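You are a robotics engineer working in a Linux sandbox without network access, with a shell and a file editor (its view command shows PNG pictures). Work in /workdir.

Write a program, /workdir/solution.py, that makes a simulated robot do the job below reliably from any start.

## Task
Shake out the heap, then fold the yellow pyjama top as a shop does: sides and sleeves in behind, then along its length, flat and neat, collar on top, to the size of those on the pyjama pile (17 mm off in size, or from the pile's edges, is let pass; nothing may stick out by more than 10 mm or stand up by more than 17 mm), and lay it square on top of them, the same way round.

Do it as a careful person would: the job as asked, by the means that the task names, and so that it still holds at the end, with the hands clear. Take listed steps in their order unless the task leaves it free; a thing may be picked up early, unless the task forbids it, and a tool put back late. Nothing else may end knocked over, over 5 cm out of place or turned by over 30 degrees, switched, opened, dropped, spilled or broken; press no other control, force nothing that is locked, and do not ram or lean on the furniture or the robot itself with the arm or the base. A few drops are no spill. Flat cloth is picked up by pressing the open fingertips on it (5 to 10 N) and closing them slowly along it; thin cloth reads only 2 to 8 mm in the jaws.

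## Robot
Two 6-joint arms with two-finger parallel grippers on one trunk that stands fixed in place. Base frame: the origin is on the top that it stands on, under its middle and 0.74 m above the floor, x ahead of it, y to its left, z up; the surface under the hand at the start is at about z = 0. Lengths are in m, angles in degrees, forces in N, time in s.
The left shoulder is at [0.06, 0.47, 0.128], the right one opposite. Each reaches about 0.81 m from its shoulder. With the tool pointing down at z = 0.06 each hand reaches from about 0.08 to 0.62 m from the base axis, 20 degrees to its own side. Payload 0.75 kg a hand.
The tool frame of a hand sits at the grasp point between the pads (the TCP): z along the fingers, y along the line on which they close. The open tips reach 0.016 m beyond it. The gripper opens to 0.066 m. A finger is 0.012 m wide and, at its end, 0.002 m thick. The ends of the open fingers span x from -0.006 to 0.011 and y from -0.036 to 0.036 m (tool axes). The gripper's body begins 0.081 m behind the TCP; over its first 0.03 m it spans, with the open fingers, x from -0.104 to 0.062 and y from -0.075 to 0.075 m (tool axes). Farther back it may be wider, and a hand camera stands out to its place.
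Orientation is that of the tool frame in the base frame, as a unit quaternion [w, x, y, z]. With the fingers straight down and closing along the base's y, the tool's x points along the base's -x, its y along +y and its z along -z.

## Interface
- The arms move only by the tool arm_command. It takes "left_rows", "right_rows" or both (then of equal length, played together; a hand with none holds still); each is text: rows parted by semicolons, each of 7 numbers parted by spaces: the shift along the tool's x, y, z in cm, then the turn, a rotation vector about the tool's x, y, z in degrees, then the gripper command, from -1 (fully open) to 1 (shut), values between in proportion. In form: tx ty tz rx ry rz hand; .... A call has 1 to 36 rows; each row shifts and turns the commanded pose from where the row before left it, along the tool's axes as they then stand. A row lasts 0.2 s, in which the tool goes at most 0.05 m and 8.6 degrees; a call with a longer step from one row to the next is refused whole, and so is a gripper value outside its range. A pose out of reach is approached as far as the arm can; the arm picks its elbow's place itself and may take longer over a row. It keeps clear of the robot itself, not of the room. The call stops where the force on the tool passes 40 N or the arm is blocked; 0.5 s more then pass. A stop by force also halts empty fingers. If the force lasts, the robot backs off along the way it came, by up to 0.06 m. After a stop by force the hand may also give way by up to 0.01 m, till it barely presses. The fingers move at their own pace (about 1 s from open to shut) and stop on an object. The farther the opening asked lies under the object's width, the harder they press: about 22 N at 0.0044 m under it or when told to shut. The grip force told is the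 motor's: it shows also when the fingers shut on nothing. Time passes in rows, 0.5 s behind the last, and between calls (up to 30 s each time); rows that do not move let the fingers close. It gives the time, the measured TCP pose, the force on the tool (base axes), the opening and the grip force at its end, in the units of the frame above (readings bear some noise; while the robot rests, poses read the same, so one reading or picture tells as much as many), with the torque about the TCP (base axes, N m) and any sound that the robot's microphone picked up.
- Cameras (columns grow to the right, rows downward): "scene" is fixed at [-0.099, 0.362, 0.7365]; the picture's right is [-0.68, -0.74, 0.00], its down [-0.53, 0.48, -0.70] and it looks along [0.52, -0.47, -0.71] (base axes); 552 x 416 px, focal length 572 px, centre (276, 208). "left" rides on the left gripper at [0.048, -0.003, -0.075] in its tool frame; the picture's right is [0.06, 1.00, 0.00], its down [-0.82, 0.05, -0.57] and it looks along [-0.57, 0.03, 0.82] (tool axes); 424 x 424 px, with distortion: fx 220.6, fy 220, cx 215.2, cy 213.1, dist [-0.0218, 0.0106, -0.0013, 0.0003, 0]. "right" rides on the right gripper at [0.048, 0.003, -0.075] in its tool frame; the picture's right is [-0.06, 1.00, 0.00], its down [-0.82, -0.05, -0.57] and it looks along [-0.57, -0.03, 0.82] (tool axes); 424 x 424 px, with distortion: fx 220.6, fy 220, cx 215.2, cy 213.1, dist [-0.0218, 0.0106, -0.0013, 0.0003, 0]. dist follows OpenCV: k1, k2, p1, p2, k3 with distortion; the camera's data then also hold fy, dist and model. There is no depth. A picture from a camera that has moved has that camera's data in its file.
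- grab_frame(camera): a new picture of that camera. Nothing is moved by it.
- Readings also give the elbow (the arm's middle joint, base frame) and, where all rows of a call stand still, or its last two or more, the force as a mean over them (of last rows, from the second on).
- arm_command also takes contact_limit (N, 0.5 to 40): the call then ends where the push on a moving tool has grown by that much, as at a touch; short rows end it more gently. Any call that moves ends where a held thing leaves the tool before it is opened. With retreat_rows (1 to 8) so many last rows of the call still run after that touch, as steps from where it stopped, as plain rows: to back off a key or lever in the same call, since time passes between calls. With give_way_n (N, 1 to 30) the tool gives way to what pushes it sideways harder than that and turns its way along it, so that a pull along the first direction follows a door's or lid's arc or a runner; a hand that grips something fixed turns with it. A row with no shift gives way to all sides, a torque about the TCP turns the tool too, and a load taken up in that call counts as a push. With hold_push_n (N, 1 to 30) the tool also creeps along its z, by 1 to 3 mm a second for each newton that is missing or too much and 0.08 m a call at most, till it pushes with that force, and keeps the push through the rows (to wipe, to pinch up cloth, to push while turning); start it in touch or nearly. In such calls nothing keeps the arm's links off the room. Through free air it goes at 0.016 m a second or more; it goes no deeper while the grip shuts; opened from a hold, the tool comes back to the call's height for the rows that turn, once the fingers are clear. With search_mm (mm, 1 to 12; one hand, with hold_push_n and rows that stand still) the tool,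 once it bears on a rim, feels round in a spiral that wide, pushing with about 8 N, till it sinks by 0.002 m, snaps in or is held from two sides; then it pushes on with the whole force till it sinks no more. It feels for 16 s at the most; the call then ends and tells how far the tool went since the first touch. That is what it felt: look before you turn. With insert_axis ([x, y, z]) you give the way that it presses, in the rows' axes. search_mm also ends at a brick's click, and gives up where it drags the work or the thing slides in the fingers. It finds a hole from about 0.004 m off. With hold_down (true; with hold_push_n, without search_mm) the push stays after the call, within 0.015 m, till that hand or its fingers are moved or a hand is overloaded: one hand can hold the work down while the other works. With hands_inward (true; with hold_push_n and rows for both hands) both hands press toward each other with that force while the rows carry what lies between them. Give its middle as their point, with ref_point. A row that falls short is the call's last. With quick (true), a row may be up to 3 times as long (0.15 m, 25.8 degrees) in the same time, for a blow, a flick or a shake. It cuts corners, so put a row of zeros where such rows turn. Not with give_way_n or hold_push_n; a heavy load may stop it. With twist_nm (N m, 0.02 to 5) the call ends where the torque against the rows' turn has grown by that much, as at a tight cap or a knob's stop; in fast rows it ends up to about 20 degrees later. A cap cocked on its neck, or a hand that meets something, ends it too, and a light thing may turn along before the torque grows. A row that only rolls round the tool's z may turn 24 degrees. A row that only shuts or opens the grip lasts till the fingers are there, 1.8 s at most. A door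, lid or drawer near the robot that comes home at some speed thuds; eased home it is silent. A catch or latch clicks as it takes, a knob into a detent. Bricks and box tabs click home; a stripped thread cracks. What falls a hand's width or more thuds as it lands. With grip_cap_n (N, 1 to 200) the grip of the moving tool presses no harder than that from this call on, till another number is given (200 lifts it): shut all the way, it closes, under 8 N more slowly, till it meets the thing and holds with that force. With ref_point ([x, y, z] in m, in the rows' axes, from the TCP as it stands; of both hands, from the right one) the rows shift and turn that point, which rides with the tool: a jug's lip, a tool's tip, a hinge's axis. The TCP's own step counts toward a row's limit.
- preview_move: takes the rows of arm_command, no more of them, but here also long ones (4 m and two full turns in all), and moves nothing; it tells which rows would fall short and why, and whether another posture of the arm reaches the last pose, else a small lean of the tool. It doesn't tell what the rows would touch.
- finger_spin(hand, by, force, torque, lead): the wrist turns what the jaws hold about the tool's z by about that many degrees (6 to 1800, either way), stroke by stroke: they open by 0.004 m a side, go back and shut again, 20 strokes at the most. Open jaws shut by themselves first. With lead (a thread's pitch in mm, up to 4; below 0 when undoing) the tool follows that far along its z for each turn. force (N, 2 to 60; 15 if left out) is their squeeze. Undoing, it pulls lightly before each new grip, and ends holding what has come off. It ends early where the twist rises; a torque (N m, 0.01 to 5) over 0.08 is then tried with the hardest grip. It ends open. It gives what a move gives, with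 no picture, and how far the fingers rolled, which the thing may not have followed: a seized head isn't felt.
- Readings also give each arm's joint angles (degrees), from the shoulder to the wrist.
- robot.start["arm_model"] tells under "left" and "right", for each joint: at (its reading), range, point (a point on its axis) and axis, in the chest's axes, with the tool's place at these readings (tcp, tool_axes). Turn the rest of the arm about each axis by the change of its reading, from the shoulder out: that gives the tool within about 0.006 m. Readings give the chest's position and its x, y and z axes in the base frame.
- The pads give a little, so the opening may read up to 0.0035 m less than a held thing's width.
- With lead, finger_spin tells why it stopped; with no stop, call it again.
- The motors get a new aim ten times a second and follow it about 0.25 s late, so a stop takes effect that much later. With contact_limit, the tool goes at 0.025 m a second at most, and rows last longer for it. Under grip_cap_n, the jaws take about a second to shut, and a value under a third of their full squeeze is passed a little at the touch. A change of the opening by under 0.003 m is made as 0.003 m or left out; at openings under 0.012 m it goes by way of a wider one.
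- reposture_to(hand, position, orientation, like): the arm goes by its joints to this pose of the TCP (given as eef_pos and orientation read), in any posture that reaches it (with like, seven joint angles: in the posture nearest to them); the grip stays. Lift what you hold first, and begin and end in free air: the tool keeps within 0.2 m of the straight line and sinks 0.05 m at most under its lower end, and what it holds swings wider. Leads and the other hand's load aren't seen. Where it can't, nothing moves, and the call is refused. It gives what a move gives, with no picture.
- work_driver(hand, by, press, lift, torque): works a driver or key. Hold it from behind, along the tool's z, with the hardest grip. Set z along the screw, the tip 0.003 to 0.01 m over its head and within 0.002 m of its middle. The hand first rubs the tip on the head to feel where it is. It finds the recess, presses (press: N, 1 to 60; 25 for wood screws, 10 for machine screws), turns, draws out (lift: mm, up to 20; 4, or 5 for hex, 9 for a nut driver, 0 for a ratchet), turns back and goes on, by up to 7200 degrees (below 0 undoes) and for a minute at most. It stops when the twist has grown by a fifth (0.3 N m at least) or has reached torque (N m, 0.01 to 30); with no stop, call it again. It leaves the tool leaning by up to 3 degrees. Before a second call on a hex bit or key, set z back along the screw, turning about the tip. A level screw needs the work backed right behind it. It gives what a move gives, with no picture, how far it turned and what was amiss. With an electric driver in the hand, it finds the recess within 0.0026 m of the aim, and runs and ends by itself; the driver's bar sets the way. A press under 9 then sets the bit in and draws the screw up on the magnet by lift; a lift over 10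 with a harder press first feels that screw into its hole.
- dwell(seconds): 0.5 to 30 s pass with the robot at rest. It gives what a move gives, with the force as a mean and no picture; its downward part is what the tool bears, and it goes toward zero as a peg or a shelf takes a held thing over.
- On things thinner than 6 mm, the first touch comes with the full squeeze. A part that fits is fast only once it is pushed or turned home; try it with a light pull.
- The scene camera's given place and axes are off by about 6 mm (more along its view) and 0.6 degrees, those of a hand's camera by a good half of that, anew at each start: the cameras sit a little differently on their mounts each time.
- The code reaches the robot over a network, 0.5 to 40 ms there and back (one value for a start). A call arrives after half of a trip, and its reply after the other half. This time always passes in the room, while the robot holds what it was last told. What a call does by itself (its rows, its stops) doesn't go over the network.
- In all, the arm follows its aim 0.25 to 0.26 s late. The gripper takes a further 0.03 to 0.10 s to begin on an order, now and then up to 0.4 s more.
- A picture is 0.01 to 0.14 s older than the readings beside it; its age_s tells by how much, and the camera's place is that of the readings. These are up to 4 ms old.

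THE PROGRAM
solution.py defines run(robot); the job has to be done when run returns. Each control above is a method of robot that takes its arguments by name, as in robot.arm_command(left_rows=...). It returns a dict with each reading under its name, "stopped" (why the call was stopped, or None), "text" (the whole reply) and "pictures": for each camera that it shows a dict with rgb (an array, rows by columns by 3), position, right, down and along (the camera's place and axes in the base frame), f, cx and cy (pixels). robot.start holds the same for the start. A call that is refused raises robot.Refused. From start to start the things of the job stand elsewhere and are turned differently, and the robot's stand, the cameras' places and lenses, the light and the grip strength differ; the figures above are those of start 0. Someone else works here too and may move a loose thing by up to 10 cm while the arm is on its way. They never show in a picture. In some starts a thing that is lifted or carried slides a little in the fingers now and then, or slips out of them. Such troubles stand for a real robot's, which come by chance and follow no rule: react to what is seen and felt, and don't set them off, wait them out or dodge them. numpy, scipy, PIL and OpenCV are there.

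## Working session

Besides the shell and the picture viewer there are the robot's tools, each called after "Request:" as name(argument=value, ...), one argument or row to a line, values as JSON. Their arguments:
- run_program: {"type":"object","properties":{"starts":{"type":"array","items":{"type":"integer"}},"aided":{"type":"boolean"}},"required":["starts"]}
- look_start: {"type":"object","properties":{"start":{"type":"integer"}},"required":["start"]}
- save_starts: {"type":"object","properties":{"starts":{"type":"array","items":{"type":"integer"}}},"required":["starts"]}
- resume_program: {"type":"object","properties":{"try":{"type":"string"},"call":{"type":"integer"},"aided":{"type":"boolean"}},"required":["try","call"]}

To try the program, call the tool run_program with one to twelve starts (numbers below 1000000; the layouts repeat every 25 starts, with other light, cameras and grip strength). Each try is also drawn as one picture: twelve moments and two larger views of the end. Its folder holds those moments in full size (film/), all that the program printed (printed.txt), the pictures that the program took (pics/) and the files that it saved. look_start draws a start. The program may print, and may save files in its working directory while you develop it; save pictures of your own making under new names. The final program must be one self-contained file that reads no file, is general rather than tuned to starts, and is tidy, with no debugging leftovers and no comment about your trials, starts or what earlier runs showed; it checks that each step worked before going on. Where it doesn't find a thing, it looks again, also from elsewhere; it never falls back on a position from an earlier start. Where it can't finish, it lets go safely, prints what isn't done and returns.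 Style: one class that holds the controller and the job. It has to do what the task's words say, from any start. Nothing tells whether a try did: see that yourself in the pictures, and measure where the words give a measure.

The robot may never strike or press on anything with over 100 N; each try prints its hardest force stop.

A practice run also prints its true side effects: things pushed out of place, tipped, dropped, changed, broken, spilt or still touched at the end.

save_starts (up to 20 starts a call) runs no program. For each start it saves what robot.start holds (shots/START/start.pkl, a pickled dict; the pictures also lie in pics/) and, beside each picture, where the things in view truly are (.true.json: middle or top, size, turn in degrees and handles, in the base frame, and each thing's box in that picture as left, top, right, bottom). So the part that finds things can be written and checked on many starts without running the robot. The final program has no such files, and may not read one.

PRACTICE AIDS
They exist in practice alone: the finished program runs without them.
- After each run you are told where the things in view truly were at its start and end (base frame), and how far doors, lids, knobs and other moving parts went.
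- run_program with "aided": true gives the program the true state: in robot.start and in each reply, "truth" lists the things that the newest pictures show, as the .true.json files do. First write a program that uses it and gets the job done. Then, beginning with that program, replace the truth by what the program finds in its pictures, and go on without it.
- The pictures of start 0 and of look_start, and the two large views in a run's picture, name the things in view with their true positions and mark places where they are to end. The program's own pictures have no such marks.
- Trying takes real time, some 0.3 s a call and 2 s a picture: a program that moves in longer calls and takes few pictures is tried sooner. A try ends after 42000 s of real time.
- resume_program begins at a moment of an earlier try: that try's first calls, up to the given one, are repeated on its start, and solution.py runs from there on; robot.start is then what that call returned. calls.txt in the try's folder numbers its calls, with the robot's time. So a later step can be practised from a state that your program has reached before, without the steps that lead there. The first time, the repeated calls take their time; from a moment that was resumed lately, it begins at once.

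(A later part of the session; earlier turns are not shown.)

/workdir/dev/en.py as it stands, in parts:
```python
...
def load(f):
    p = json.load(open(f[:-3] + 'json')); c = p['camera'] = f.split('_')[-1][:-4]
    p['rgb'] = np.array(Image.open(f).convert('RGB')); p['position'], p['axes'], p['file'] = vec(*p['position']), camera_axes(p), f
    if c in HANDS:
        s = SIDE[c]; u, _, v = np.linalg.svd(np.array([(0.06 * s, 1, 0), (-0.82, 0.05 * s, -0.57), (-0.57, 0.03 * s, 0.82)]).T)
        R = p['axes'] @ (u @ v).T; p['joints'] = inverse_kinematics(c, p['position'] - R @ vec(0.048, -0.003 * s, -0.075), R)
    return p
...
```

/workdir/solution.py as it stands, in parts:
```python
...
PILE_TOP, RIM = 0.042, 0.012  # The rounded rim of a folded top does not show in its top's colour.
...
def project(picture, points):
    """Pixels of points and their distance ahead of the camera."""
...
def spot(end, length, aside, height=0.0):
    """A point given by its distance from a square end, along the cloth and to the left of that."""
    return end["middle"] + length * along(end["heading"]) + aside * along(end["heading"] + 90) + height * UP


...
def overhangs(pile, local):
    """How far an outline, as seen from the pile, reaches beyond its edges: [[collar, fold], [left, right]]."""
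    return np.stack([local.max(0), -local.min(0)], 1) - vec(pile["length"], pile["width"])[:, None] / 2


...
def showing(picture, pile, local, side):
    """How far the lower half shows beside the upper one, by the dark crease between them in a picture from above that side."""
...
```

```bash
cd /workdir; sed -n 1,140p solution.py
```

```text
"""Shakes out a crumpled pyjama top, folds it as a shop does and lays it on the pile."""
import collections
import contextlib
import itertools
import math
import time

import cv2
import numpy as np
from scipy.ndimage import gaussian_filter, map_coordinates
from scipy.optimize import least_squares
from scipy.spatial.transform import Rotation

cv2.setNumThreads(1)

HANDS = ("left", "right")
SIDE, OTHER = {"left": 1.0, "right": -1.0}, {"left": "right", "right": "left"}
UP = np.array([0.0, 0.0, 1.0])

# The arms: link lengths, the kink of the upper arm, joint ranges.
SHOULDER = {"left": np.array([0.06, 0.47, 0.128]), "right": np.array([0.06, -0.47, 0.128])}
UPPER_ARM, FOREARM, WRIST, KINK = 0.3059, 0.30, 0.20, 11.31
JOINT_LOW = np.array([-175.0, -104.0, 2.0, -175.0, 8.0, -175.0])
JOINT_HIGH = np.array([175.0, 70.0, 178.0, 175.0, 126.0, 175.0])
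JOINT_SIGN = {"left": np.array([-1, 1, 1, -1, 1, -1]), "right": np.ones(6)}
TIP, FULL_OPENING, PRESS, MOST_ROLL = 0.016, 0.066, 7.0, 164.0
# Boxes (x, y and z ranges in tool axes) that enclose fingers, rail, camera mount and wrist.
GRIPPER = np.array([[(-0.012, 0.012), (-0.04, 0.04), (-0.08, 0.0)],
                    [(-0.035, 0.062), (-0.075, 0.075), (-0.112, -0.078)],
                    [(-0.125, 0.03), (-0.035, 0.035), (-0.17, -0.08)],
                    [(-0.04, 0.04), (-0.04, 0.04), (-0.24, -0.11)]])
GRIPPER_POINTS = np.vstack([np.stack(np.meshgrid(*(np.linspace(*r, n) for r, n in zip(box, (4, 4, 3)))), -1).reshape(-1, 3)
                            for box in GRIPPER])

CAMERA_AT, CAMERA_AXES = np.array([0.048, 0.0, -0.075]), np.array([(0, -0.82, -0.57), (1, 0, 0), (0, -0.57, 0.82)])

# The workplace: walls ahead and on the left, the camera mast at the origin.
WALL_X, WALL_Y, ELBOW_LIMIT, MAST_RADIUS, FOOT_RADIUS = 0.735, 0.60, 0.515, 0.06, 0.115
PILE_TOP, RIM = 0.042, 0.012  # The rounded rim of a folded top does not show in its top's colour.

# The top, laid flat: the width of its body, its full and its least length, and the least reach of an uncurled sleeve.
BODY_WIDTH, FULL_LENGTH, FLAT_LENGTH, SLEEVE_REACH = 0.325, 0.44, 0.42, 0.224
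LEAST_AREA = 0.01  # The top covers more than this however it lies.
MOON_AREA = 0.0015  # So much white shows only where the front lies up; of a top at full length, less tells it.
CUFF_REACH, CUFF_LENGTH, HEM_INSET = 0.23, 0.317, 0.02
# Folds bulge beyond their line, most of all in the half that ends underneath, and the front is shorter once it lies on top.
BULGE, HEM_ALLOWANCE, SIDE_ALLOWANCE, FOLD_ALLOWANCE = 0.008, 0.021, 0.011, 0.014
EXTRA_LENGTH, SHORTENING = 0.028, 0.043

# Ways to pinch: how far within the edge the inner fingertip presses, the opening, the tilt, whether the outer finger sweeps
# the cloth to the inner one, and the tries: how much deeper, how far aside, and the least thickness that counts as a hold.
Pinch = collections.namedtuple("Pinch", "depth opening tilt sweep tries")
ANY_LAYER = ((0, 0, 0.0015), (0.004, 0.004, 0.0015), (0.008, -0.004, 0.0015), (0.013, 0, 0.0015), (0.03, 0, 0.0015))
ALL_LAYERS = ((0, 0, 0.0055), (0.015, 0, 0.0015), (0.03, 0, 0.0015))
CUFF_PINCH, EDGE_PINCH = Pinch(0.019, 0.038, 0, False, ANY_LAYER), Pinch(0.026, 0.04, 4, True, ANY_LAYER)
LOOSE_PINCH, TOP_LAYER_PINCH = Pinch(0.032, 0.046, 6, True, ANY_LAYER), Pinch(0.05, 0.04, 0, True, ANY_LAYER)
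CORNER_PINCH, CORNER_INSET = Pinch(0.04, 0.064, 22, True, ALL_LAYERS), {"left": 0.039, "right": 0.036}
UNTWIST, TAUT, LANDING, BRUSH, LAY_LEVEL = 0.75, 0.008, 0.008, 0.04, 0.02
SAG = {"left": 0.004, "right": 0.0}  # At the pile the left arm is stretched out.
EVEN, LEAST, MOST = 0.04, -0.012, 0.016  # How uneven a folded side may be, and how far the top's outline may differ from the pile's.
STICKING_OUT, RUCK_AREA = 0.01, 50e-6
ATTEMPTS, ROUNDS = 8, 30
PATIENCE = 10200.0  # After so many seconds by the clock the top is not laid out anew, which leaves time to end in good order.
DRAW_RISE, DRAW_SLACK, DRAW_GAIN = 0.02, 0.012, 1.7
# Where to pat, from the pile's middle: how far toward the collar, and how far aside with either hand.
PATS = ((0.035, 0.058, -0.058), (0.02, 0.02, -0.07), (0.02, 0.07, -0.02), (-0.03, 0.07, -0.024), (-0.03, 0.024, -0.07),
        (-0.057, 0.064, -0.064), (0.04, 0.075, -0.075), (0.053, 0.044, -0.044))
STROKE = (-0.02, 0.058, -0.058)

# The plan view of the table: rows run along x, columns along y.
CELL, PLAN_CORNER, PLAN_SHAPE = 0.002, np.array([-0.04, -0.60]), (388, 600)


def vec(*values):
    return np.array(values, float)


def unit(v):
    return np.asarray(v, float) / (np.linalg.norm(v) + 1e-12)


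def heading_of(v):
    return math.degrees(math.atan2(v[1], v[0]))


def along(heading):
    return vec(math.cos(math.radians(heading)), math.sin(math.radians(heading)), 0.0)


def wrapped(degrees):
    return (degrees + 180.0) % 360.0 - 180.0


def turn(axis, degrees):
    return cv2.Rodrigues(unit(axis) * math.radians(degrees))[0]


def rotvec(R):
    return Rotation.from_matrix(R).as_rotvec()


def tool_axes(yaw, lean=0.0, toward=None):
    """Fingers down, closing across `yaw`, then leant so that they point toward a heading."""
    down = turn(UP, yaw) @ np.diag([-1.0, 1.0, -1.0])
    return turn(along((yaw if toward is None else toward) - 90.0), lean) @ down


def outward(hand, p):
    """Heading from the hand's shoulder to a point."""
    return heading_of(np.asarray(p)[:2] - SHOULDER[hand][:2])


def forward_kinematics(hand, q):
    """TCP, tool axes, and a point and the direction of every joint's axis."""
    ahead, across = along(q[0]), along(q[0] + 90.0)
    upper, fore = math.radians(q[1] + KINK), math.radians(q[1] + q[2])
    elbow = SHOULDER[hand] + UPPER_ARM * (math.sin(upper) * ahead + math.cos(upper) * UP)
    forearm = math.sin(fore) * ahead + math.cos(fore) * UP
    wrist = elbow + FOREARM * forearm
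    rolled = tool_axes(q[0], 180.0 - q[1] - q[2]) @ turn(UP, q[3])
    R = rolled @ turn((0, 1, 0), q[4]) @ turn(UP, q[5])
    points = np.array([SHOULDER[hand], SHOULDER[hand], elbow, wrist, wrist, wrist])
    return wrist + WRIST * R[:, 2], R, points, np.array([UP, across, across, forearm, rolled[:, 1], R[:, 2]])


def inverse_kinematics(hand, p, R):
    """Joint angles for a pose; where the arm is too short, those of the stretched arm."""
    w = p - WRIST * R[:, 2] - SHOULDER[hand]
    d = np.clip(np.linalg.norm(w), 0.05, UPPER_ARM + FOREARM - 1e-6)
    upper = math.degrees(math.atan2(math.hypot(w[0], w[1]), w[2])
                         - math.acos((UPPER_ARM ** 2 + d * d - FOREARM ** 2) / (2 * UPPER_ARM * d)))
    bend = 180.0 - math.degrees(math.acos((UPPER_ARM ** 2 + FOREARM ** 2 - d * d) / (2 * UPPER_ARM * FOREARM)))
    M = tool_axes(heading_of(w), 180.0 - upper - bend).T @ R
    wrist = np.degrees([math.atan2(M[1, 2], M[0, 2]), math.acos(np.clip(M[2, 2], -1, 1)), math.atan2(M[2, 1], -M[2, 0])])
    return vec(heading_of(w), upper - KINK, bend + KINK, *wrist)


def elbow_y(hand, q):
    return SHOULDER[hand][1] + UPPER_ARM * math.sin(math.radians(q[1] + KINK)) * math.sin(math.radians(q[0]))
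```

```bash
cd /workdir; sed -n 805,1010p solution.py
```

```text
    raise RuntimeError("the pile cannot be brought within reach of both hands")


class Job:
    """Drives the two arms and their cameras through the job."""

    def __init__(self, robot):
        self.robot, self.reply = robot, robot.start
        self.errors = {camera: np.zeros(12) for camera in HANDS + ("scene",)}
        self.sent = {hand: self.reading(hand) for hand in HANDS}
        self.opening = {hand: FULL_OPENING for hand in HANDS}
        self.pressed = set()  # Hands whose aim has shifted by pressing or by being held back.
        self.cloth = None  # The top as last seen, until it is touched.
        self.free_end = 0.0  # The heading toward the end of the top that the hands did not hold last.
        self.home = self.pile = None  # Where the pile belongs, and where it is.
        self.excess = 0.0  # How much wider than meant this top tends to come out.
        self.undone, self.deadline = "shaking out the heap", time.time() + PATIENCE

    # ---- Arms. Plans are made in true poses; the arms are told, and read, poses that carry their joints' errors.

    def reading(self, hand):
        return vec(*self.reply[hand + "_eef_pos"]), Rotation.from_quat(np.roll(self.reply[hand + "_orientation"], -1)).as_matrix()

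    def with_errors(self, hand, pose, sign):
        return forward_kinematics(hand, inverse_kinematics(hand, *pose) + sign * np.degrees(self.errors[hand][:6]))[:2]

    def aim(self, hand):
        """The true pose that the hand was last sent to."""
        return self.with_errors(hand, self.sent[hand], 1)

    def tips(self, hand):
        """Where the fingertips truly are."""
        p, R = self.with_errors(hand, self.reading(hand), 1)
        return p + TIP * R[:, 2]

    def here(self, hand):
        """The fingertips' place and the axes that the hand was last sent to."""
        p, R = self.aim(hand)
        return p + TIP * R[:, 2], R

    def gap(self, hand):
        return self.reply[hand + "_finger_gap"]

    def send(self, paths, **options):
        """Plays a list of true poses with openings per hand; returns why it was stopped, if it was."""
        reach = 3 if options.get("quick") else 1
        rows, ends = {hand: [] for hand in paths}, {hand: [] for hand in paths}
        last = {hand: self.sent[hand] for hand in paths}
        for steps in zip(*paths.values()):
            goals = {hand: self.with_errors(hand, step[:2], -1) for hand, step in zip(paths, steps)}
            parts = max(rows_between(last[hand], goals[hand], 0.0495 * reach, 8.5 * reach) for hand in paths)
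            for hand, step in zip(paths, steps):
                for p, R in [between(last[hand], goals[hand], k / parts) for k in range(1, parts + 1)]:
                    q, S = last[hand]
                    numbers = (*(100 * (p - q) @ S), *np.degrees(rotvec(S.T @ R)), 1 - 2 * step[2] / FULL_OPENING)
                    rows[hand].append(" ".join(f"{number:.4f}" for number in numbers))
                    ends[hand].append(((p, R), step[2]))
                    last[hand] = p, R
        for first in range(0, max(map(len, rows.values())), 36):
            self.reply = self.robot.arm_command(**{hand + "_rows": "; ".join(rows[hand][first:first + 36]) for hand in paths}, **options)
            for hand in paths:
                self.sent[hand], self.opening[hand] = ends[hand][first:first + 36][-1]
                if astray(self.reading(hand)[0], self.sent[hand][0]):
                    self.sent[hand] = self.reading(hand)
                    self.pressed.add(hand)
            if self.reply["stopped"]:
                self.sent.update({hand: self.reading(hand) for hand in paths})
                return self.reply["stopped"]
        return None

    def route(self, legs, start=None):
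        """Poses, row by row, along straight legs; raises where an arm cannot follow or the hands come too near.

        A leg maps hands to (fingertip position, axes, opening), and may hold a "pace" (m a row) and a least number of "rows".
        """
        hands = [hand for hand in HANDS if any(hand in leg for leg in legs)]
        now = {hand: (start or {}).get(hand) or (*self.aim(hand), self.opening[hand]) for hand in HANDS}
        paths = {hand: [] for hand in hands}
        for leg in legs:
            goals = dict(now)
            rolls = {hand: inverse_kinematics(hand, *now[hand][:2])[5] for hand in hands}
            for lean in range(0, 45, 4):
                for hand in set(hands) & set(leg):
                    tips, R, opening = leg[hand]
                    goals[hand] = (*reaching(hand, tips, turn(along(-90 * SIDE[hand] - 90), lean) @ R, rolls[hand]), opening)
                if clearance(goals["left"][:2], goals["right"][:2]) > 0.03:
                    break
            count = max(leg.get("rows", 1), *(rows_between(now[hand], goals[hand], leg.get("pace", 0.047), 8.2 * max(1, leg.get("pace", 0) / 0.05))
                                              for hand in hands))
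            for hand in hands:
                for k in range(1, count + 1):
                    p, R = between(now[hand], goals[hand], k / count)
                    R = leant_into_reach(hand, p, R, 0.2, rolls[hand])
                    rolls[hand] = inverse_kinematics(hand, p, R)[5]
                    paths[hand].append((p, R, goals[hand][2]))
            now = goals
        if not self.apart(paths):
            raise RuntimeError("the hands would meet")
        return paths

    def apart(self, paths):
        """Whether the hands keep clear of each other, or else come no nearer than they are."""
        count, least = max(map(len, paths.values())), np.clip(clearance(*map(self.aim, HANDS)) - 0.003, 0.0, 0.015)
        left, right = (paths.get(hand) or [self.aim(hand)] * count for hand in HANDS)
        return all(np.linalg.norm(a[0] - b[0]) > 0.45 or clearance(a[:2], b[:2]) > least for a, b in zip(left, right))

    def move(self, *legs, **options):
        return self.send(self.route(legs), **options)

    def swing(self, goals, parted=False):
        """Takes empty hands through free air, by their joints, to (TCP, axes, opening)."""
        ends = {hand: (inverse_kinematics(hand, *self.aim(hand)), inverse_kinematics(hand, *goal[:2])) for hand, goal in goals.items()}

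        def poses(hand, count):
            return [forward_kinematics(hand, off_the_wall(hand, q))[:2] for q in np.linspace(*ends[hand], count + 1)]

        count = max(1, *(math.ceil(1.05 * sum(rows_between(a, b, 0.00495, 0.85) for a, b in zip(way, way[1:])) / 10)
                         for way in (poses(hand, 4) for hand in goals)))
        paths = {hand: [(*pose, goals[hand][2]) for pose in poses(hand, count)[1:]] for hand in goals}
        if len(paths) == 2 and not self.apart(paths):
            first = next((hand for hand in HANDS if self.apart({hand: paths[hand]})), None)
            if first:
                self.swing({first: goals[first]})
                return self.swing({OTHER[first]: goals[OTHER[first]]})
            if parted:
                raise RuntimeError("the hands would meet")
            away = 0.07 * unit(self.here("left")[0] - self.here("right")[0])
            self.move({hand: (self.here(hand)[0] + SIDE[hand] * away + 0.05 * UP, self.here(hand)[1], self.opening[hand]) for hand in HANDS})
            return self.swing(goals, parted=True)
        if self.send(paths):
            raise RuntimeError("a hand was held up on its way")
        for hand in goals:
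            if hand in self.pressed or np.linalg.norm(self.reading(hand)[0] - self.sent[hand][0]) > 0.02:
                self.settle(hand)

    # ---- Cameras.

    def take(self, camera):
        picture = dict(self.robot.grab_frame(camera=camera)["pictures"][camera], camera=camera)
        picture["position"], picture["axes"] = vec(*picture["position"]), camera_axes(picture)
        if camera in HANDS:
            picture["joints"] = vec(*self.reply[camera + "_joint angles"])[[0, 1, 3, 4, 5, 6]] * JOINT_SIGN[camera]
        return picture

    def placed(self, picture):
        picture["place"], picture["view"] = corrected_camera(picture, self.errors[picture["camera"]])
        picture["layers"] = colour_layers(picture)
        return picture

    def view_from(self, views):
        """Pictures from poses (TCP, axes) of one hand or both, at rest, since a picture is older than its readings."""
        self.swing({hand: (*pose, FULL_OPENING) for hand, pose in views.items()})
        self.reply = self.robot.dwell(seconds=0.5)
        return [self.take(hand) for hand in views]

    def park(self, *hands):
        self.swing({hand: (*view_pose(hand, vec(0.33, 0.33 * SIDE[hand], 0.34), vec(0.33, 0.0, 0.0)), FULL_OPENING) for hand in hands})

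    def settle(self, hand):
        """Restates the hand's aim outright, as pressing shifts it by an amount that is not told."""
        p, R = self.sent[hand]
        orientation = np.roll(Rotation.from_matrix(R).as_quat(), 1).tolist()
        with contextlib.suppress(self.robot.Refused):
            self.reply = self.robot.reposture_to(hand=hand, position=p.tolist(), orientation=orientation,
                                                 like=list(self.reply[hand + "_joint angles"]))
            self.pressed.discard(hand)

    def take_bearings(self):
        """Looks at the table from many sides, and finds the errors of the joints from what the pictures have in common."""
        pictures = []
        for rounds in range(3):
            for hand in HANDS:
                self.park(*HANDS)
                for pose in bearing_views(hand, rounds):
                    pictures += self.view_from({hand: pose})
                pictures.append(self.take("scene"))
            self.errors, support = calibrate(pictures)
            if min(support[hand] for hand in HANDS) > 500:
                return [self.placed(picture) for picture in pictures if picture["camera"] in HANDS]
        raise RuntimeError("the cameras show too little to take their bearings from")

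    def survey(self, centre, radius=0.25):
        """Pictures of the table round a centre, by both hands."""
        pictures, height = [], min(0.38, 0.05 + 1.3 * radius)
        for ahead, across in ((-1, -0.3), (0, 0.3), (1, 0.0)):
            pictures += self.view_from({
                hand: view_pose(hand, vec(centre[0] - 0.03 + 0.4 * ahead * radius, centre[1] + (0.09 + 0.32 * radius) * SIDE[hand], height),
                                vec(centre[0] + 0.55 * ahead * radius, centre[1] - across * radius * SIDE[hand], 0.0))
                for hand in HANDS})
        return [self.placed(picture) for picture in pictures]

    def look_down(self, centre, level):
        """Pictures by the right hand from all round a place that is too far for the left."""
        pictures = []
        for ahead, across in ((-0.1, 0.0), (0.0, 0.09), (-0.02, -0.1), (0.05, 0.0)):
            target = vec(centre[0], centre[1], level)
            pictures += self.view_from({"right": view_pose("right", target + (ahead, across, 0.25), target)})
        return [self.placed(picture) for picture in pictures]

    def look(self, centre, radius, height):
        """The top as it lies now, outlined at a height; where it is not all in view, looks from elsewhere too."""
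        pictures = self.survey(centre, radius)
        self.cloth = cloth_in(pictures, height)
        for elsewhere in ((0.35, 0.05), (0.35, -0.2), (0.35, 0.25)):
            if not self.cloth["whole"]:
                pictures += self.survey(elsewhere)
```

```bash
cd /workdir; sed -n 1330,1624p solution.py
```

```text
        return dict(top, face_up=area(cloth["white"]) > MOON_AREA / (2.5 if top["length"] > FLAT_LENGTH - 0.03 else 1),
                    curled=[side for side in (1, -1) if (side * top["local"][:, 1]).max() < SLEEVE_REACH])

    def lay_anew(self, top, laid, repeats, misses):
        """Takes the top up and lays it down in the most telling way that the hands can set about; returns how it was laid.

        A way that has been repeated often, or has lately missed, yields to the next.
        """
        patch = self.cloth["patch"]
        free_end = top["heading"] if top else -90.0 if laid == "shaken" and repeats % 3 == 0 else self.free_end
        ways = [("shaken", self.shake_open, patch, heading) for heading in (free_end, free_end - 90.0)] + [("fetched", self.fetch, patch)]
        if top and (laid != "along" or repeats < (4 if top["curled"] else 8)):
            left_side = 1 if laid == "across" or top["face_up"] else -1
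            facing = wrapped(top["heading"] + 90 - 90 * left_side)
            if -115 < wrapped(facing + 180) < 60:
                ways.insert(0, ("across", self.lay_across, top, -left_side))
            if abs(facing) < 115:
                ways.insert(0, ("along", self.lay_by_hem, top, left_side, abs(top["heading"]) < 135))
        for way in ways[min(max(0, misses - 1), len(ways) - 1):]:
            try:
                way[1](*way[2:])
                return way[0]
            except RuntimeError:
                if self.cloth is None or way is ways[-1]:
                    raise

    def lay_flat(self):
        """Lays the top by its hem, one way and the other, until it lies flat, front down, with its collar toward the robot.

        Rucks show in its length, which is judged strictly at first.
        """
        laid, repeats, misses, least = None, 0, 0, FLAT_LENGTH + 0.009
        for _ in range(ROUNDS):
            try:
                top = self.see_top(laid)
                if top and laid == "along" and top["curled"]:
                    for side in top["curled"]:
                        self.smooth_sleeve(top, side)
                    top = self.see_top(laid)
                if top and laid == "along" and ready_to_fold(top):
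                    if top["length"] > least:
                        return top
                    least -= 0.005
                if time.time() > self.deadline:
                    break
                before, laid = laid, self.lay_anew(top, laid, repeats, misses)
                repeats, misses = 1 + repeats * (laid == before), 0
            except RuntimeError as trouble:
                print(f"While {self.undone}, {trouble}.")
                laid, misses = None, misses + 1
                self.put_down()
        raise RuntimeError("the top does not come to lie flat")

    # ---- Folding.

    def fold_point(self, top, side, start, goal, rise, level):
        """Pinches the edge at (length, aside) on one side, and lays that point of the edge at the goal."""
        hand, inward = hand_for(top, side), -side * along(top["heading"] + 90)
        self.park(*HANDS)
        depth = self.pinch({hand: (spot(top, start[0], side * start[1]), inward)})[hand]
        place, R = self.here(hand)
        self.carry(*({"pace": 0.035, hand: (p, R, 0.0)} for p in arch(place, spot(top, goal[0], side * (goal[1] + depth), level), rise)))
        self.let_go({hand: 0.02 * inward}, 0.028)

    def see_sides(self, top):
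        return seen_from(top, outline(self.look(spot(top, 0.21, 0), 0.22, 0.004)["patch"]))

    def fold_sides(self, top):
        """Folds the sides in over the back, first at the hem and then by the sleeves.

        What wrinkles take from the body's width comes out again later, so the folds are laid closer by that much.
        """
        width, slack = self.home["width"] - self.excess, np.clip(BODY_WIDTH - top["width"], -0.003, 0.015)
        for side in (1, -1):
            goal = 0.025, width - HEM_ALLOWANCE - (top["width"] + slack) / 2
            self.persist(lambda: self.see_sides(top),
                         lambda local: self.fold_point(top, side, (0.025, breadth(local, side, 0.025)), goal, 0.068, 0.012))
        for side, level in ((1, 0.016), (-1, 0.022)):
            self.persist(lambda: self.see_sides(top),
                         lambda local: self.fold_point(top, side, *sleeve_fold(local, side, width - SIDE_ALLOWANCE - slack), 0.11, level))

    def see_strip(self, top):
        """The top with its sides folded in, and from close by the middle and the width of its hem."""
        strip = square_end(self.look(spot(top, 0.21, 0), 0.2, 0.009)["patch"], self.home["width"], 0.3, top["heading"])
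        if not strip or strip["length"] < FLAT_LENGTH - 0.01 or not straight(strip, self.home["width"] - HEM_ALLOWANCE, 0.08):
            raise RuntimeError("the sides have not come to lie straight")
        close = footprint(self.survey(spot(strip, 0.05, 0), 0.12), self.cloth["patch"], 0.009)
        return dict(strip, hem=cross_section(seen_from(strip, outline(close)), 0.03))

    def fold_length(self, strip):
        """Lays the hem over toward the shoulders, midway between the sides there."""
        lower_half = strip["length"] - self.home["length"] - EXTRA_LENGTH
        (middle, width), there = strip["hem"], cross_section(strip["local"], 2 * lower_half - 0.03)[0]
        half = width / 2 - HEM_INSET
        depths = self.take_end(dict(strip, middle=spot(strip, 0.0, middle)), -1, half, spot(strip, 0.38, 0))[2]
        held = {hand: seen_from(strip, self.tips(hand))[1] - middle - 0.003 * SIDE[hand] for hand in HANDS}
        arches = {hand: arch(self.here(hand)[0], spot(strip, 2 * lower_half - depths[hand] - 0.002, there + held[hand] - 0.004, 0.022), 0.135)
                  for hand in HANDS}
        self.carry(*({"pace": 0.04, **{hand: (p, self.here(hand)[1], 0.0) for hand, p in zip(arches, places)}} for places in zip(*arches.values())))
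        self.let_go({hand: 0.01 * along(strip["heading"]) for hand in HANDS}, 0.03)

    def see_pack(self, strip):
        """The folded top by its fold, and how far from that its hem lies."""
        patch = self.look(spot(strip, 0.32, 0), 0.11, 0.014)["patch"]
        pack = square_end(patch, self.home["width"], 0.17, strip["heading"])
        if not pack or abs(pack["length"] - self.home["length"] - EXTRA_LENGTH + 0.008) > 0.02 or not straight(pack, self.home["width"], 0.06):
            raise RuntimeError("the top has not come to the pile's size")
        meant = FULL_LENGTH - self.home["length"] - EXTRA_LENGTH - 0.006
        hem = np.clip(strip["length"] - pack["length"] - FOLD_ALLOWANCE, meant - 0.004, meant + 0.004)
        return dict(pack, hem=hem, hem_width=strip["hem"][1], outline=outline(patch))

    # ---- Laying it on the pile.

    def lay_on_pile(self, pack):
        """Lifts the folded top by all the layers of its open end, which turns its front up, and lays it on the pile from the fold on."""
        pile, length = self.pile, pack["hem"] - 0.028
        middle, width = cross_section(pack["local"], length + 0.01)
        inner = {hand: min(pack["hem_width"] / 2 - 0.024, width / 2 - CORNER_INSET[hand]) - SIDE[hand] * middle for hand in HANDS}
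        skew = {hand: skew_to_clear(pack["local"], -SIDE[hand], length, inner[hand]) for hand in HANDS}
        inward = {hand: along(pack["heading"] + 180 - SIDE[hand] * skew[hand]) for hand in HANDS}
        grasps = {hand: (spot(pack, length, -SIDE[hand] * inner[hand]) - CORNER_PINCH.depth * inward[hand], inward[hand]) for hand in HANDS}
        self.pinch(grasps, CORNER_PINCH, {hand: (spot(pile, 0.05, 0.075 * SIDE[hand]), pile["heading"] - heading_of(grasps[hand][1]))
                                          for hand in HANDS})
        held = {hand: seen_from(pack, self.tips(hand)) - (0, middle - 0.003) for hand in HANDS}
        axes = {hand: turn(UP, -heading_of(grasps[hand][1])) @ upright(self.here(hand)[1]) for hand in HANDS}
        hang = np.mean([held[hand][0] for hand in HANDS])

        def leg(frame, ahead, high, twist=0.0, **more):
            return {"pace": 0.03, **more, **{hand: (spot(frame, ahead + held[hand][0] - hang, TAUT * SIDE[hand] - held[hand][1], high + SAG[hand]),
                                                    turn(UP, frame["heading"] + SIDE[hand] * twist * skew[hand]) @ axes[hand], 0.0)
                                             for hand in HANDS}}

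        lift = {"middle": spot(pack, hang, middle), "heading": pack["heading"] + 180}
        self.carry(self.shifted(0.04 * UP + 0.005 * along(lift["heading"])), leg(lift, 0.25 * hang, 0.65 * hang + 0.02, -0.5),
                   leg(lift, 0.7 * hang, hang + PILE_TOP + 0.04))
        fold = pack["length"] - SHORTENING - 1.5 * pile["length"]
        landing, last = fold - LANDING, fold + hang
        over = leg(pile, landing - 0.005, PILE_TOP + hang + 0.03)
        self.carry(over, dict(over, rows=3))
        self.carry(leg(pile, landing + 0.005, PILE_TOP + hang - 0.005),
                   *(leg(pile, landing + share * (last - landing), PILE_TOP + LAY_LEVEL + high * hang, share * UNTWIST)
                     for share, high in ((0.55, 0.58), (0.92, 0.12), (1, 0))),
                   leg(pile, last, PILE_TOP + LAY_LEVEL, UNTWIST, rows=2))
        self.let_go({hand: BRUSH * along(pile["heading"] + SIDE[hand] * UNTWIST * skew[hand]) + 2 * SAG[hand] * UP for hand in HANDS},
                    0.032, 0.008)

    def look_over_edges(self, pile):
        """Pictures from right above each edge of the pile, which show truly what overhangs it at whatever height."""
        self.park("left")
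        corners = vec(-1, 1, 1, 1, 1, -1, -1, -1).reshape(4, 2) * (pile["length"] / 2, pile["width"] / 2)
        cells, pictures = seen_from(pile, plan_points(0.0)) / np.abs(corners[0]), []
        for a, b in zip(corners, np.roll(corners, 1, axis=0)):
            edge = np.linspace(spot(pile, *a, PILE_TOP + 0.015), spot(pile, *b, PILE_TOP + 0.015), 9)
            points = np.vstack([edge + 0.02 * along(heading) for heading in (0, 90, 180, 270)])
            picture, = self.view_from({"right": overhead_pose("right", edge.mean(0) + 0.25 * UP, points)})
            picture["trust"] = 1 + 30 * (cells @ np.sign((a + b).round(6)) >= np.abs(cells).max(2)).astype(np.uint8)
            pictures.append(self.placed(picture))
        return pictures

    def see_stack(self):
        """The top on the pile, as seen from the pile's middle; notes where the pile shows that it has shifted."""
        pictures = self.look_over_edges(self.pile)
        bare = largest_patch(plan(pictures, PILE_TOP - 0.002)[0][..., 1] > 0.5)
        if bare.any():
            shift = np.maximum(0.0, overhangs(self.pile, seen_from(self.pile, outline(bare))) - 0.003) @ (1, -1)
            self.pile = dict(self.pile, middle=spot(self.pile, *shift))
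        self.cloth = cloth_in(pictures, PILE_TOP + 0.016)
        if area(self.cloth["white"]) < MOON_AREA / 2:
            raise RuntimeError("the top's front does not show")
        local = seen_from(self.pile, outline(self.cloth["patch"]))
        drooping = local[:, 0].max() - min(tip[0] for tip in collar_tips(local).values()) > 0.032
        return {"local": local, "beyond": overhangs(self.pile, local),
                "rucked": drooping or max(rucks(picture, self.pile, local) for picture in pictures[1:]) > RUCK_AREA,
                "showing": {hand: showing(picture, self.pile, local, SIDE[hand]) for hand, picture in zip(HANDS, pictures[1::2])}}

    def draw_out(self, laid):
        """Draws the upper half by the shoulders toward the pile's end, which rolls the fold in by less, until both ends lie alike.

        Letting go brushes the shoulders flat.
        """
        pile, ahead = self.pile, along(self.pile["heading"])
        tips, (collar, fold) = collar_tips(laid["local"]), laid["beyond"][0]
        short = fold - collar + 0.002
        if -0.014 < short < 0.009:
            short = 0.009 * (fold + collar <= LEAST)
        if not mendable(laid) or not (short or laid["rucked"]):
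            return
        way = (DRAW_SLACK * np.heaviside(short, 0.35) + short / DRAW_GAIN) * ahead
        self.park("right")
        self.pinch({hand: (spot(pile, length, np.clip(aside, -0.078, 0.078)), -ahead) for hand, (length, aside) in tips.items()},
                   TOP_LAYER_PINCH, level=PILE_TOP + 0.006)
        arches = {hand: arch(self.tips(hand), vec(*(self.tips(hand) + way)[:2], PILE_TOP + 0.016), DRAW_RISE) for hand in HANDS}
        self.carry(*({hand: (p, self.here(hand)[1], 0.0) for hand, p in zip(arches, places)} for places in zip(*arches.values())))
        self.let_go({hand: 0.022 * ahead for hand in HANDS}, 0.03, 0.012)

    def pat(self, length, *asides, drift=0.0):
        """Pats the top flat with the open fingertips of both hands; with a drift to the left, that strokes its upper half aside."""
        spots = {hand: spot(self.pile, length, aside, PILE_TOP) for hand, aside in zip(HANDS, asides)}
        axes = pinch_axes({hand: (place, along(self.pile["heading"])) for hand, place in spots.items()})
        self.swing({hand: (*reaching(hand, place + 0.1 * UP, axes[hand]), 0.055) for hand, place in spots.items()})
        down, aside = 0.013 * UP, drift * along(self.pile["heading"] + 90)
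        self.move(*({"rows": 3, **{hand: (place + shift, axes[hand], 0.055) for hand, place in spots.items()}}
                    for shift in [0.045 * UP, down, down] + [down + aside] * (3 if drift else 0) + [0.1 * UP + aside]))

    def smooth_down(self):
        """Pats the top all over, and strokes its upper half aside if it lies askew; returns how it lies then."""
        self.park("right")
        for places in PATS:
            self.pat(*places)
        laid = self.see_stack()
        way = way_aside(laid)
        if abs(way) < 0.0035:
            return laid
        self.park("right")
        self.pat(*STROKE, drift=math.copysign(min(0.005 + 1.3 * abs(way), 0.018), way))
        return self.see_stack()

    def true_up(self):
        """Draws and pats the top on the pile until it lies square with it and is of its size."""
        for _ in range(4):
            laid = self.persist(self.see_stack, self.draw_out)
            if mendable(laid):
                laid = self.smooth_down()
            fault, (longer, wider) = fault_of(self.pile, laid), laid["beyond"].sum(1)
            print(f"Against the pile, the top's length is {1000 * longer:+.0f} mm and its width {1000 * wider:+.0f} mm.")
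            if not fault:
                return
            if not mendable(laid):
                break
        self.excess += np.clip((wider - (LEAST + MOST) / 2) / 2, -0.005, 0.005)
        raise RuntimeError(fault)

    # ---- The job.

    def fold_and_stack(self):
        self.undone = "laying the top flat"
        top = self.lay_flat()
        self.undone = "folding the top"
        self.fold_sides(top)
        strip = self.persist(lambda: self.see_strip(top), self.fold_length)
        pack = self.see_pack(strip)
        self.undone = "laying the top on the pile"
        expected, self.pile = self.pile, self.find_pile(self.pile)
        if not near(self.pile, expected):
            self.home = self.pile
        self.bring_pile(slid(self.pile, way_into_reach(self.pile, pack)), self.find_pile)
        self.persist(lambda: self.see_pack(strip), self.lay_on_pile)
        self.true_up()

    def start_over(self):
        """Brings the top back to the open table and the pile to its place: the pile first, if the top lies on it."""
        self.undone = "shaking the top out anew"
        self.put_down()
        if all(self.level_at(point, 0.06) for point in outline(self.see_tangle())[::10]):
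            with contextlib.suppress(RuntimeError):
                self.bring_pile(self.home, self.find_stack)
            self.free_end = self.pile["heading"]
        self.persist(self.see_tangle, self.fetch)
        self.pile = self.find_pile(self.pile)
        self.bring_pile(self.home, self.find_pile)

    def work(self):
        pictures = self.take_bearings()
        self.home = self.pile = self.find_pile(pile_in(pictures))
        for attempt in range(ATTEMPTS):
            try:
                if attempt:
                    self.start_over()
                else:
                    self.persist(lambda: self.see_heap(pictures), self.spread_heap)
                self.fold_and_stack()
                break
            except RuntimeError as trouble:
                if attempt == ATTEMPTS - 1 or time.time() > self.deadline:
                    raise
                print(f"While {self.undone}, {trouble}: starting over.")
        self.undone = "sliding the pile back to its place"
        self.bring_pile(self.home, self.find_stack)
        self.park(*HANDS)

    def give_up(self):
        """Lets go of the top, puts the pile back and takes the hands clear, each as far as it can be done."""
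        for step in (self.put_down, lambda: self.pile and self.bring_pile(self.home, lambda expected: expected), lambda: self.park(*HANDS)):
            with contextlib.suppress(RuntimeError, self.robot.Refused):
                step()


def run(robot):
    job = Job(robot)
    try:
        job.work()
        print("The top lies folded on the pile.")
    except (RuntimeError, robot.Refused) as trouble:
        job.give_up()
        print(f"Not done: {job.undone}, and what follows it, since {trouble}.")
```

```bash
cd /workdir; ls runs | tail -14; ls dev | head -80; cat dev/en3.py 2>/dev/null || cat /tmp/en3.py; cat /tmp/cl.py; ls -la /tmp/sp.pkl /tmp/e*.png 2>/dev/null
```

```text
036_start371
036_start373
037_start401
037_start403
037_start405
037_start407
037_start409
037_start411
037_start415
037_start417
037_start419
037_start421
037_start423
037_start424
at.py
ba.py
ba2.py
ba3.py
bh.py
cc.py
ce.py
ce2.py
core_arm.py
core_arm_v3.py
core_cam.py
core_head.py
core_plan.py
core_see.py
ct.py
cz.py
cz2.py
cz3.py
cz4.py
cz5.py
devrun.py
dr.py
dw.py
e1.py
e2.py
e3.py
e4.py
e5.py
en.py
en2.py
en3.py
ends.json
fake.py
fake2.py
fg.py
fk
fl.py
fs.py
gp.py
gv.py
hm.py
hz.py
job.py
job_cloth.py
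job_cloth_v5.py
job_pile.py
la.py
lays.py
lf.py
lib0.py
ll.py
mk
mv.py
old
pf.py
ph.py
piles.json
pk.py
pn
pr.py
push.py
pv.py
queue.json
rec.py
rec2.py
rl.py
rw.py
sf.py
sk.py
sp.py
sp2.py
sp3.py
sp4.py
sq.py
sq2.py
st.py
stg.py
sv.py
tail.py
exec(open('/workdir/dev/en2.py').read().split("\nif __name__ == '__main__':\n")[0])
START = {"401":[0.316,-0.428,-75],"403":[0.266,-0.358,-59],"405":[0.359,-0.411,-77],"407":[0.347,-0.354,-61],"409":[0.285,-0.353,-92],"415":[0.39,-0.343,-104],"417":[0.294,-0.362,-103],"419":[0.421,-0.375,-107],"421":[0.451,-0.42,-56],"423":[0.455,-0.416,-113],"424":[0.406,-0.387,-71],"300":[0.374,-0.37,-88],"302":[0.385,-0.43,-69],"304":[0.457,-0.412,-117],"308":[0.44,-0.411,-89],"310":[0.398,-0.377,-75],"312":[0.358,-0.369,-105],"314":[0.287,-0.399,-70],"316":[0.382,-0.382,-106],"318":[0.442,-0.394,-102],"320":[0.455,-0.344,-118],"322":[0.453,-0.348,-97]}
def weave(p):
    g = np.log(p['rgb'][..., :2].mean(2, dtype=np.float32) + 8)
    return np.dstack([cv2.GaussianBlur(g, (0, 0), 0.7) - cv2.GaussianBlur(g, (0, 0), 1.8), p['layers'][..., 3] / np.float32(255)])
L, A = np.mgrid[-0.14:0.14:0.001, -0.125:0.125:0.001]
def relief(P, pile):
    levels, W, scores = np.arange(0.0, 0.06, 0.001), [weave(p) for p in P], []
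    for z in levels:
        pts = spot(pile, L[..., None], A[..., None], PILE_TOP + z)
        V = np.array([cv2.remap(w, project(p, pts)[0], None, cv2.INTER_LINEAR) for p, w in zip(P, W)]); seen = V[..., 1] > 0.99
        a = np.array([v / np.sqrt(cv2.GaussianBlur(v * v, (0, 0), 3) + 2e-6) for v in V[..., 0] * seen]); n = seen.sum(0)
        scores.append(cv2.GaussianBlur(((a.sum(0) ** 2 - (a * a).sum(0)) / np.maximum(n * (n - 1), 1)).astype('f4'), (0, 0), 6))
    scores = np.array(scores); return levels[scores.argmax(0)], scores.max(0)
def marks(P, pile, H):
    """moon and stars, each at its own height"""
    Hs = cv2.medianBlur((H * 1000).astype('u1'), 21) / 1000
    pts = spot(pile, L[..., None], A[..., None], PILE_TOP + Hs[..., None]); acc = tot = 0
    for p in P:
        px = project(p, pts)[0]; w = cv2.remap((1 - cv2.dilate(finger_mask(p), square(9))).astype('f4'), px, None, cv2.INTER_LINEAR) > .99
        rgb = cv2.remap(p['rgb'], px, None, cv2.INTER_LINEAR).astype('f4') + 3; acc = acc + w * np.log(rgb[..., 2] / rgb[..., 0]); tot = tot + w
    b = (acc / (tot + 1e-9)).astype('f4'); b -= np.median(b[60:200, 70:180])
    n, lab, st, c = cv2.connectedComponentsWithStats((b > 0.4).astype('u1'))
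    return np.array([(-0.14 + .001 * c[k, 1], -0.125 + .001 * c[k, 0]) for k in range(1, n) if 40 < st[k, 4] < 4000 and 0 < c[k, 1] < 185 and 40 < c[k, 0] < 210])
ims = []
for d in sorted(glob.glob(f'/workdir/runs/{sys.argv[1]}_start*')):
    s = d.split('start')[1]; F = files(d); pile = pile_of(s); B = placed(d, F[-4:]); O = placed(d, F[-8:-4])
    c = cloth_in(O, PILE_TOP + 0.01); e = square_end(c['patch'], .189, .15, heading_of(centre_of(c['patch']) - centre_of(c['white'])))
    there = dict(pile, middle=spot(e, e['length'] / 2, 0), heading=e['heading'])
    (HB, SB), (HO, SO) = relief(B, pile), relief(O, there); mb, mo = marks(B, pile, HB), marks(O, there, HO)
    pairs = [(o, b) for o in mo for b in mb if np.linalg.norm(o - b) < 0.022]; o, b = (np.array(x) @ (1, 1j) for x in zip(*pairs))
    r = np.sum(np.conj(o - o.mean()) * (b - b.mean())); scale = abs(r) / np.sum(abs(o - o.mean()) ** 2); r /= abs(r)
    z = (seen_from(there, outline(c['patch'])) @ (1, 1j) - o.mean()) * r + b.mean(); local = np.c_[z.real, z.imag]
    bb = overhangs(pile, local) + CELL / 2
    bias = ''
    if s in START:
        x, y, yaw = START[s]; p0 = pile_in(placed(d, F[31:35])); bias = (1000 * seen_from(dict(middle=vec(x, y, 0), heading=yaw + 90), p0['middle'])).round()
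    inner = (abs(L) < .1) & (abs(A) < .078); ok = inner & (SB > 0.12)
    print(s, 'collar fold left right', (1000 * bb).round().ravel(), 'size', (1000 * bb.sum(1)).round(), 'turn %.0f' % np.degrees(np.angle(r)), 'marks', len(o), 'res %.1f scale %.3f' % (1000 * abs((o - o.mean()) * r + b.mean() - b).max(), scale),
          'pile seen-true', bias, 'height 50/99', (1000 * np.percentile(HB[ok], [50, 99])).round(), 'valid %.2f' % (ok.sum() / inner.sum()))
    im = cv2.applyColorMap(np.clip(HB / 0.05 * 255, 0, 255).astype('u1'), cv2.COLORMAP_TURBO)[::-1, ::-1, ::-1].copy(); im[SB[::-1, ::-1] < 0.1] //= 4
    cv2.polylines(im, [np.round(np.c_[125 - 1000 * local[:, 1], 140 - 1000 * local[:, 0]]).astype('i4')], True, (255, 255, 0), 1); cv2.rectangle(im, (31, 26), (219, 254), (255, 255, 255), 1)
    cv2.putText(im, s, (4, 14), 0, 0.5, (255, 255, 255), 1); ims.append(im)
vw.sheet(ims, 4, '/workdir/pics/v.png')
import sys,os
s=open('/workdir/dev/fake2.py').read()
s=s.replace("exec(src, ns);","exec(src.replace('job = Job(robot)','job = Dev(robot)')+'\\nclass Dev(Job): pass', ns);")
s=s.replace("spot(e, -0.1145, 0)[:2]","spot(e, -0.1145 - 0.012 * (s.releases < 12), float(os.environ.get('OFF', 0)) * (s.releases < 14))[:2]")
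s=s.replace("    for n in sys.argv[1:]:","    ns['PATIENCE'] = float(os.environ.get('PAT', 1e4))\n    for n in sys.argv[1:]:")
exec(s)
-rw-r--r-- 1 agent agent 71692108 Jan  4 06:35 /tmp/sp.pkl
```

```bash
cd /workdir; ls runs/037_start411; cat runs/037_start411/printed.txt; ls runs/037_start411/pics | tail -20; ls runs/037_start411/film; grep -n "def showing" -A32 solution.py; python3 - <<'E'
import pickle
d=pickle.load(open('/tmp/sp.pkl','rb'))
print(type(d), list(d.keys()) if isinstance(d,dict) else len(d))
k=list(d.keys())[0] if isinstance(d,dict) else 0
v=d[k]; print(type(v), len(v), [type(x) for x in v])
E
```

```text
calls.txt
film
film.png
pics
printed.txt
solution.py
Against the pile, the top's length is -7 mm and its width +5 mm.
The top lies folded on the pile.
562_left.json
562_left.png
563_right.json
563_right.png
601_right.json
601_right.png
604_right.json
604_right.png
607_right.json
607_right.png
610_right.json
610_right.png
619_right.json
619_right.png
622_right.json
622_right.png
625_right.json
625_right.png
628_right.json
628_right.png
00_0s.png
01_34s.png
02_64s.png
03_86s.png
04_123s.png
05_181s.png
06_256s.png
07_362s.png
08_499s.png
09_583s.png
10_683s.png
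11_774s.png
651:def showing(picture, pile, local, side):
652-    """How far the lower half shows beside the upper one, by the dark crease between them in a picture from above that side."""
653-    lengths, depths = np.arange(-0.1, 0.05, 0.001), np.arange(-4, 30) / 1000
654-    edge = gaussian_filter([breadth(local, side, length) for length in lengths], 4)
655-    shade, yellow = shades(picture, pile, lengths[:, None], side * (edge[:, None] - depths))
656-    plain = cv2.erode(yellow | (depths < 0.008), np.ones((21, 9), np.uint8)) * (depths > 0.003)
657-    crease = plain * cv2.morphologyEx(gaussian_filter(shade, (4, 0.8)), cv2.MORPH_BLACKHAT, np.ones((1, 9), np.uint8))
658-    return np.percentile(depths[crease.argmax(1)] * (crease.max(1) > 0.1), 88)
659-
660-
661-def rucks(picture, pile, local):
662-    """The area of the dark creases that a picture shows in the shoulders, beside the collar."""
663-    lengths, asides = np.mgrid[0.025:0.1:0.001, -0.1:0.1:0.001]
664-    shade, yellow = shades(picture, pile, lengths, asides + cross_section(local, 0.03)[0])
665-    plain = cv2.erode(cv2.morphologyEx(yellow, cv2.MORPH_CLOSE, square(9)), square(11))
666-    crease = plain * cv2.morphologyEx(gaussian_filter(shade, 1), cv2.MORPH_BLACKHAT, square(11))
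667-    return 1e-6 * np.sum((crease > 0.25) & (np.abs(lengths - 0.0625) < 0.0225) & (np.abs(np.abs(asides) - 0.0615) < 0.0135))
668-
669-
670-def way_aside(laid):
671-    """How far to the left the upper half should go: halfway to the pile's middle, and over what shows of the lower half."""
672-    left, right = laid["beyond"][1]
673-    return (right - left) / 4 + (laid["showing"]["left"] - laid["showing"]["right"]) / 2
674-
675-
676-def mendable(laid):
677-    """Whether the sides of the top lie nearly right on the pile, as its lower half cannot be drawn aside."""
678-    left, right = laid["beyond"][1]
679-    return all(LEAST - 0.005 < beyond < MOST + 0.005 for beyond in (left, right, left + right))
680-
681-
682-def fault_of(pile, laid):
683-    """What is amiss with the top on the pile, if anything."""
<class 'dict'> ['401', '403', '405', '407', '409', '411', '415', '417', '419', '421', '423', '424']
<class 'tuple'> 3 [<class 'list'>, <class 'dict'>, <class 'numpy.ndarray'>]
```

```bash
cd /workdir; for d in runs/037_*; do echo "== $d"; cat $d/printed.txt | cut -c1-160; tail -1 $d/calls.txt | cut -c1-100; done; cat dev/sp4.py
```

```text
== runs/037_start401
Against the pile, the top's length is +5 mm and its width +14 mm.
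The top lies folded on the pile.
491 647.1 s arm_command
== runs/037_start403
Against the pile, the top's length is +11 mm and its width +10 mm.
The top lies folded on the pile.
488 669.9 s arm_command
== runs/037_start405
Against the pile, the top's length is -3 mm and its width +15 mm.
The top lies folded on the pile.
466 626.7 s arm_command
== runs/037_start407
Against the pile, the top's length is +9 mm and its width +6 mm.
The top lies folded on the pile.
482 614.7 s arm_command
== runs/037_start409
Against the pile, the top's length is -10 mm and its width +2 mm.
Against the pile, the top's length is -3 mm and its width +4 mm.
The top lies folded on the pile.
523 726.5 s arm_command
== runs/037_start411
Against the pile, the top's length is -7 mm and its width +5 mm.
The top lies folded on the pile.
577 774.0 s arm_command
== runs/037_start415
Against the pile, the top's length is +11 mm and its width +2 mm.
The top lies folded on the pile.
531 714.4 s arm_command
== runs/037_start417
Against the pile, the top's length is +11 mm and its width +11 mm.
Against the pile, the top's length is +7 mm and its width +11 mm.
The top lies folded on the pile.
571 794.7 s arm_command
== runs/037_start419
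Against the pile, the top's length is +16 mm and its width +22 mm.
While laying the top on the pile, the top has not come to the pile's size: starting over.
While laying the top flat, the cloth has slipped or caught.
Against the pile, the top's length is -6 mm and its width +9 mm.
The top lies folded on the pile.
1285 1810.0 s arm_command
== runs/037_start421
Against the pile, the top's length is +5 mm and its width +6 mm.
The top lies folded on the pile.
501 684.9 s arm_command
== runs/037_start423
Against the pile, the top's length is +1 mm and its width +12 mm.
The top lies folded on the pile.
490 645.3 s arm_command
== runs/037_start424
Against the pile, the top's length is -4 mm and its width +18 mm.
While laying the top on the pile, the cloth has slipped or caught.
Against the pile, the top's length is -1 mm and its width +17 mm.
While laying the top on the pile, the top has not come to the pile's size: starting over.
Against the pile, the top's length is +3 mm and its width +3 mm.
While laying the top on the pile, the top has not come to lie square on the pile: starting over.
Against the pile, the top's length is -2 mm and its width +2 mm.
The top lies folded on the pile.
1889 2563.3 s arm_command
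exec(open('/workdir/dev/sq2.py').read().split("\nif __name__ == '__main__':\n  ims")[0]); exec(open('/workdir/solution.py').read())
D = pickle.load(open('/tmp/sp.pkl', 'rb'))
f = lambda O, pile, local: '%d/%d' % tuple(round(1000 * showing(O[k], pile, local, side)) for k, side in ((1, 1), (3, -1)))
print(*(s + ':' + f(*v) for s, v in D.items()))
for d in sorted(glob.glob('/workdir/runs/03[34]_start*')):
    Ks = (keep(k) for k in sorted(glob.glob(d + '/k*_laid.pkl'))[:6])
    print(d.split('start')[1], *(f(K['pics'], K['pile'], seen_from(K['pile'], outline(cloth_in(K['pics'], .058)['patch']))) for K in Ks))
```

```bash
cd /workdir; cat > /tmp/z411.py <<'E'
import pickle, sys
exec(open('/workdir/solution.py').read())
D = pickle.load(open('/tmp/sp.pkl','rb'))
for s,(O,pile,local) in D.items():
    print(s, [round(1000*showing(O[k],pile,local,side),1) for k,side in ((1,1),(3,-1))], (1000*overhangs(pile,local)).round().ravel())
O,pile,local = D['411']
L,A = np.mgrid[0.135:-0.135:-0.00033, 0.125:-0.125:-0.00033]
ims=[]
for k in (1,3):
    pts = spot(pile, L[...,None], A[...,None], PILE_TOP+0.016)
    im = cv2.remap(O[k]['rgb'], project(O[k], pts)[0], None, cv2.INTER_CUBIC)
    P=lambda l,a:(int((0.125-a)/0.00033), int((0.135-l)/0.00033))
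    cv2.rectangle(im,P(pile['length']/2,pile['width']/2),P(-pile['length']/2,-pile['width']/2),(255,0,0),1)
    cv2.rectangle(im,P(pile['length']/2+.01,pile['width']/2+.01),P(-pile['length']/2-.01,-pile['width']/2-.01),(0,0,255),1)
    ims.append(im)
cv2.imwrite('/workdir/pics/f411.png', np.hstack(ims)[...,::-1])
E
python3 /tmp/z411.py
```

```text
401 [np.float64(0.0), np.float64(0.0)] [0. 1. 5. 2.]
403 [np.float64(0.0), np.float64(0.0)] [-0.  1.  1.  1.]
405 [np.float64(0.0), np.float64(0.0)] [-7. -5.  5.  5.]
407 [np.float64(0.0), np.float64(0.0)] [2. 3. 2. 1.]
409 [np.float64(0.0), np.float64(0.0)] [-3. -3.  0.  1.]
411 [np.float64(9.0), np.float64(0.0)] [-5. -4.  1.  0.]
415 [np.float64(0.0), np.float64(0.0)] [-8. -3. -1. -2.]
417 [np.float64(0.0), np.float64(0.0)] [0. 1. 1. 3.]
419 [np.float64(10.0), np.float64(0.0)] [-5. -2.  2. -0.]
421 [np.float64(4.0), np.float64(7.0)] [-1.  0. -1.  3.]
423 [np.float64(0.0), np.float64(0.0)] [-3. -1.  4.  3.]
424 [np.float64(0.0), np.float64(0.0)] [-11.  -5.   4.  -1.]
```

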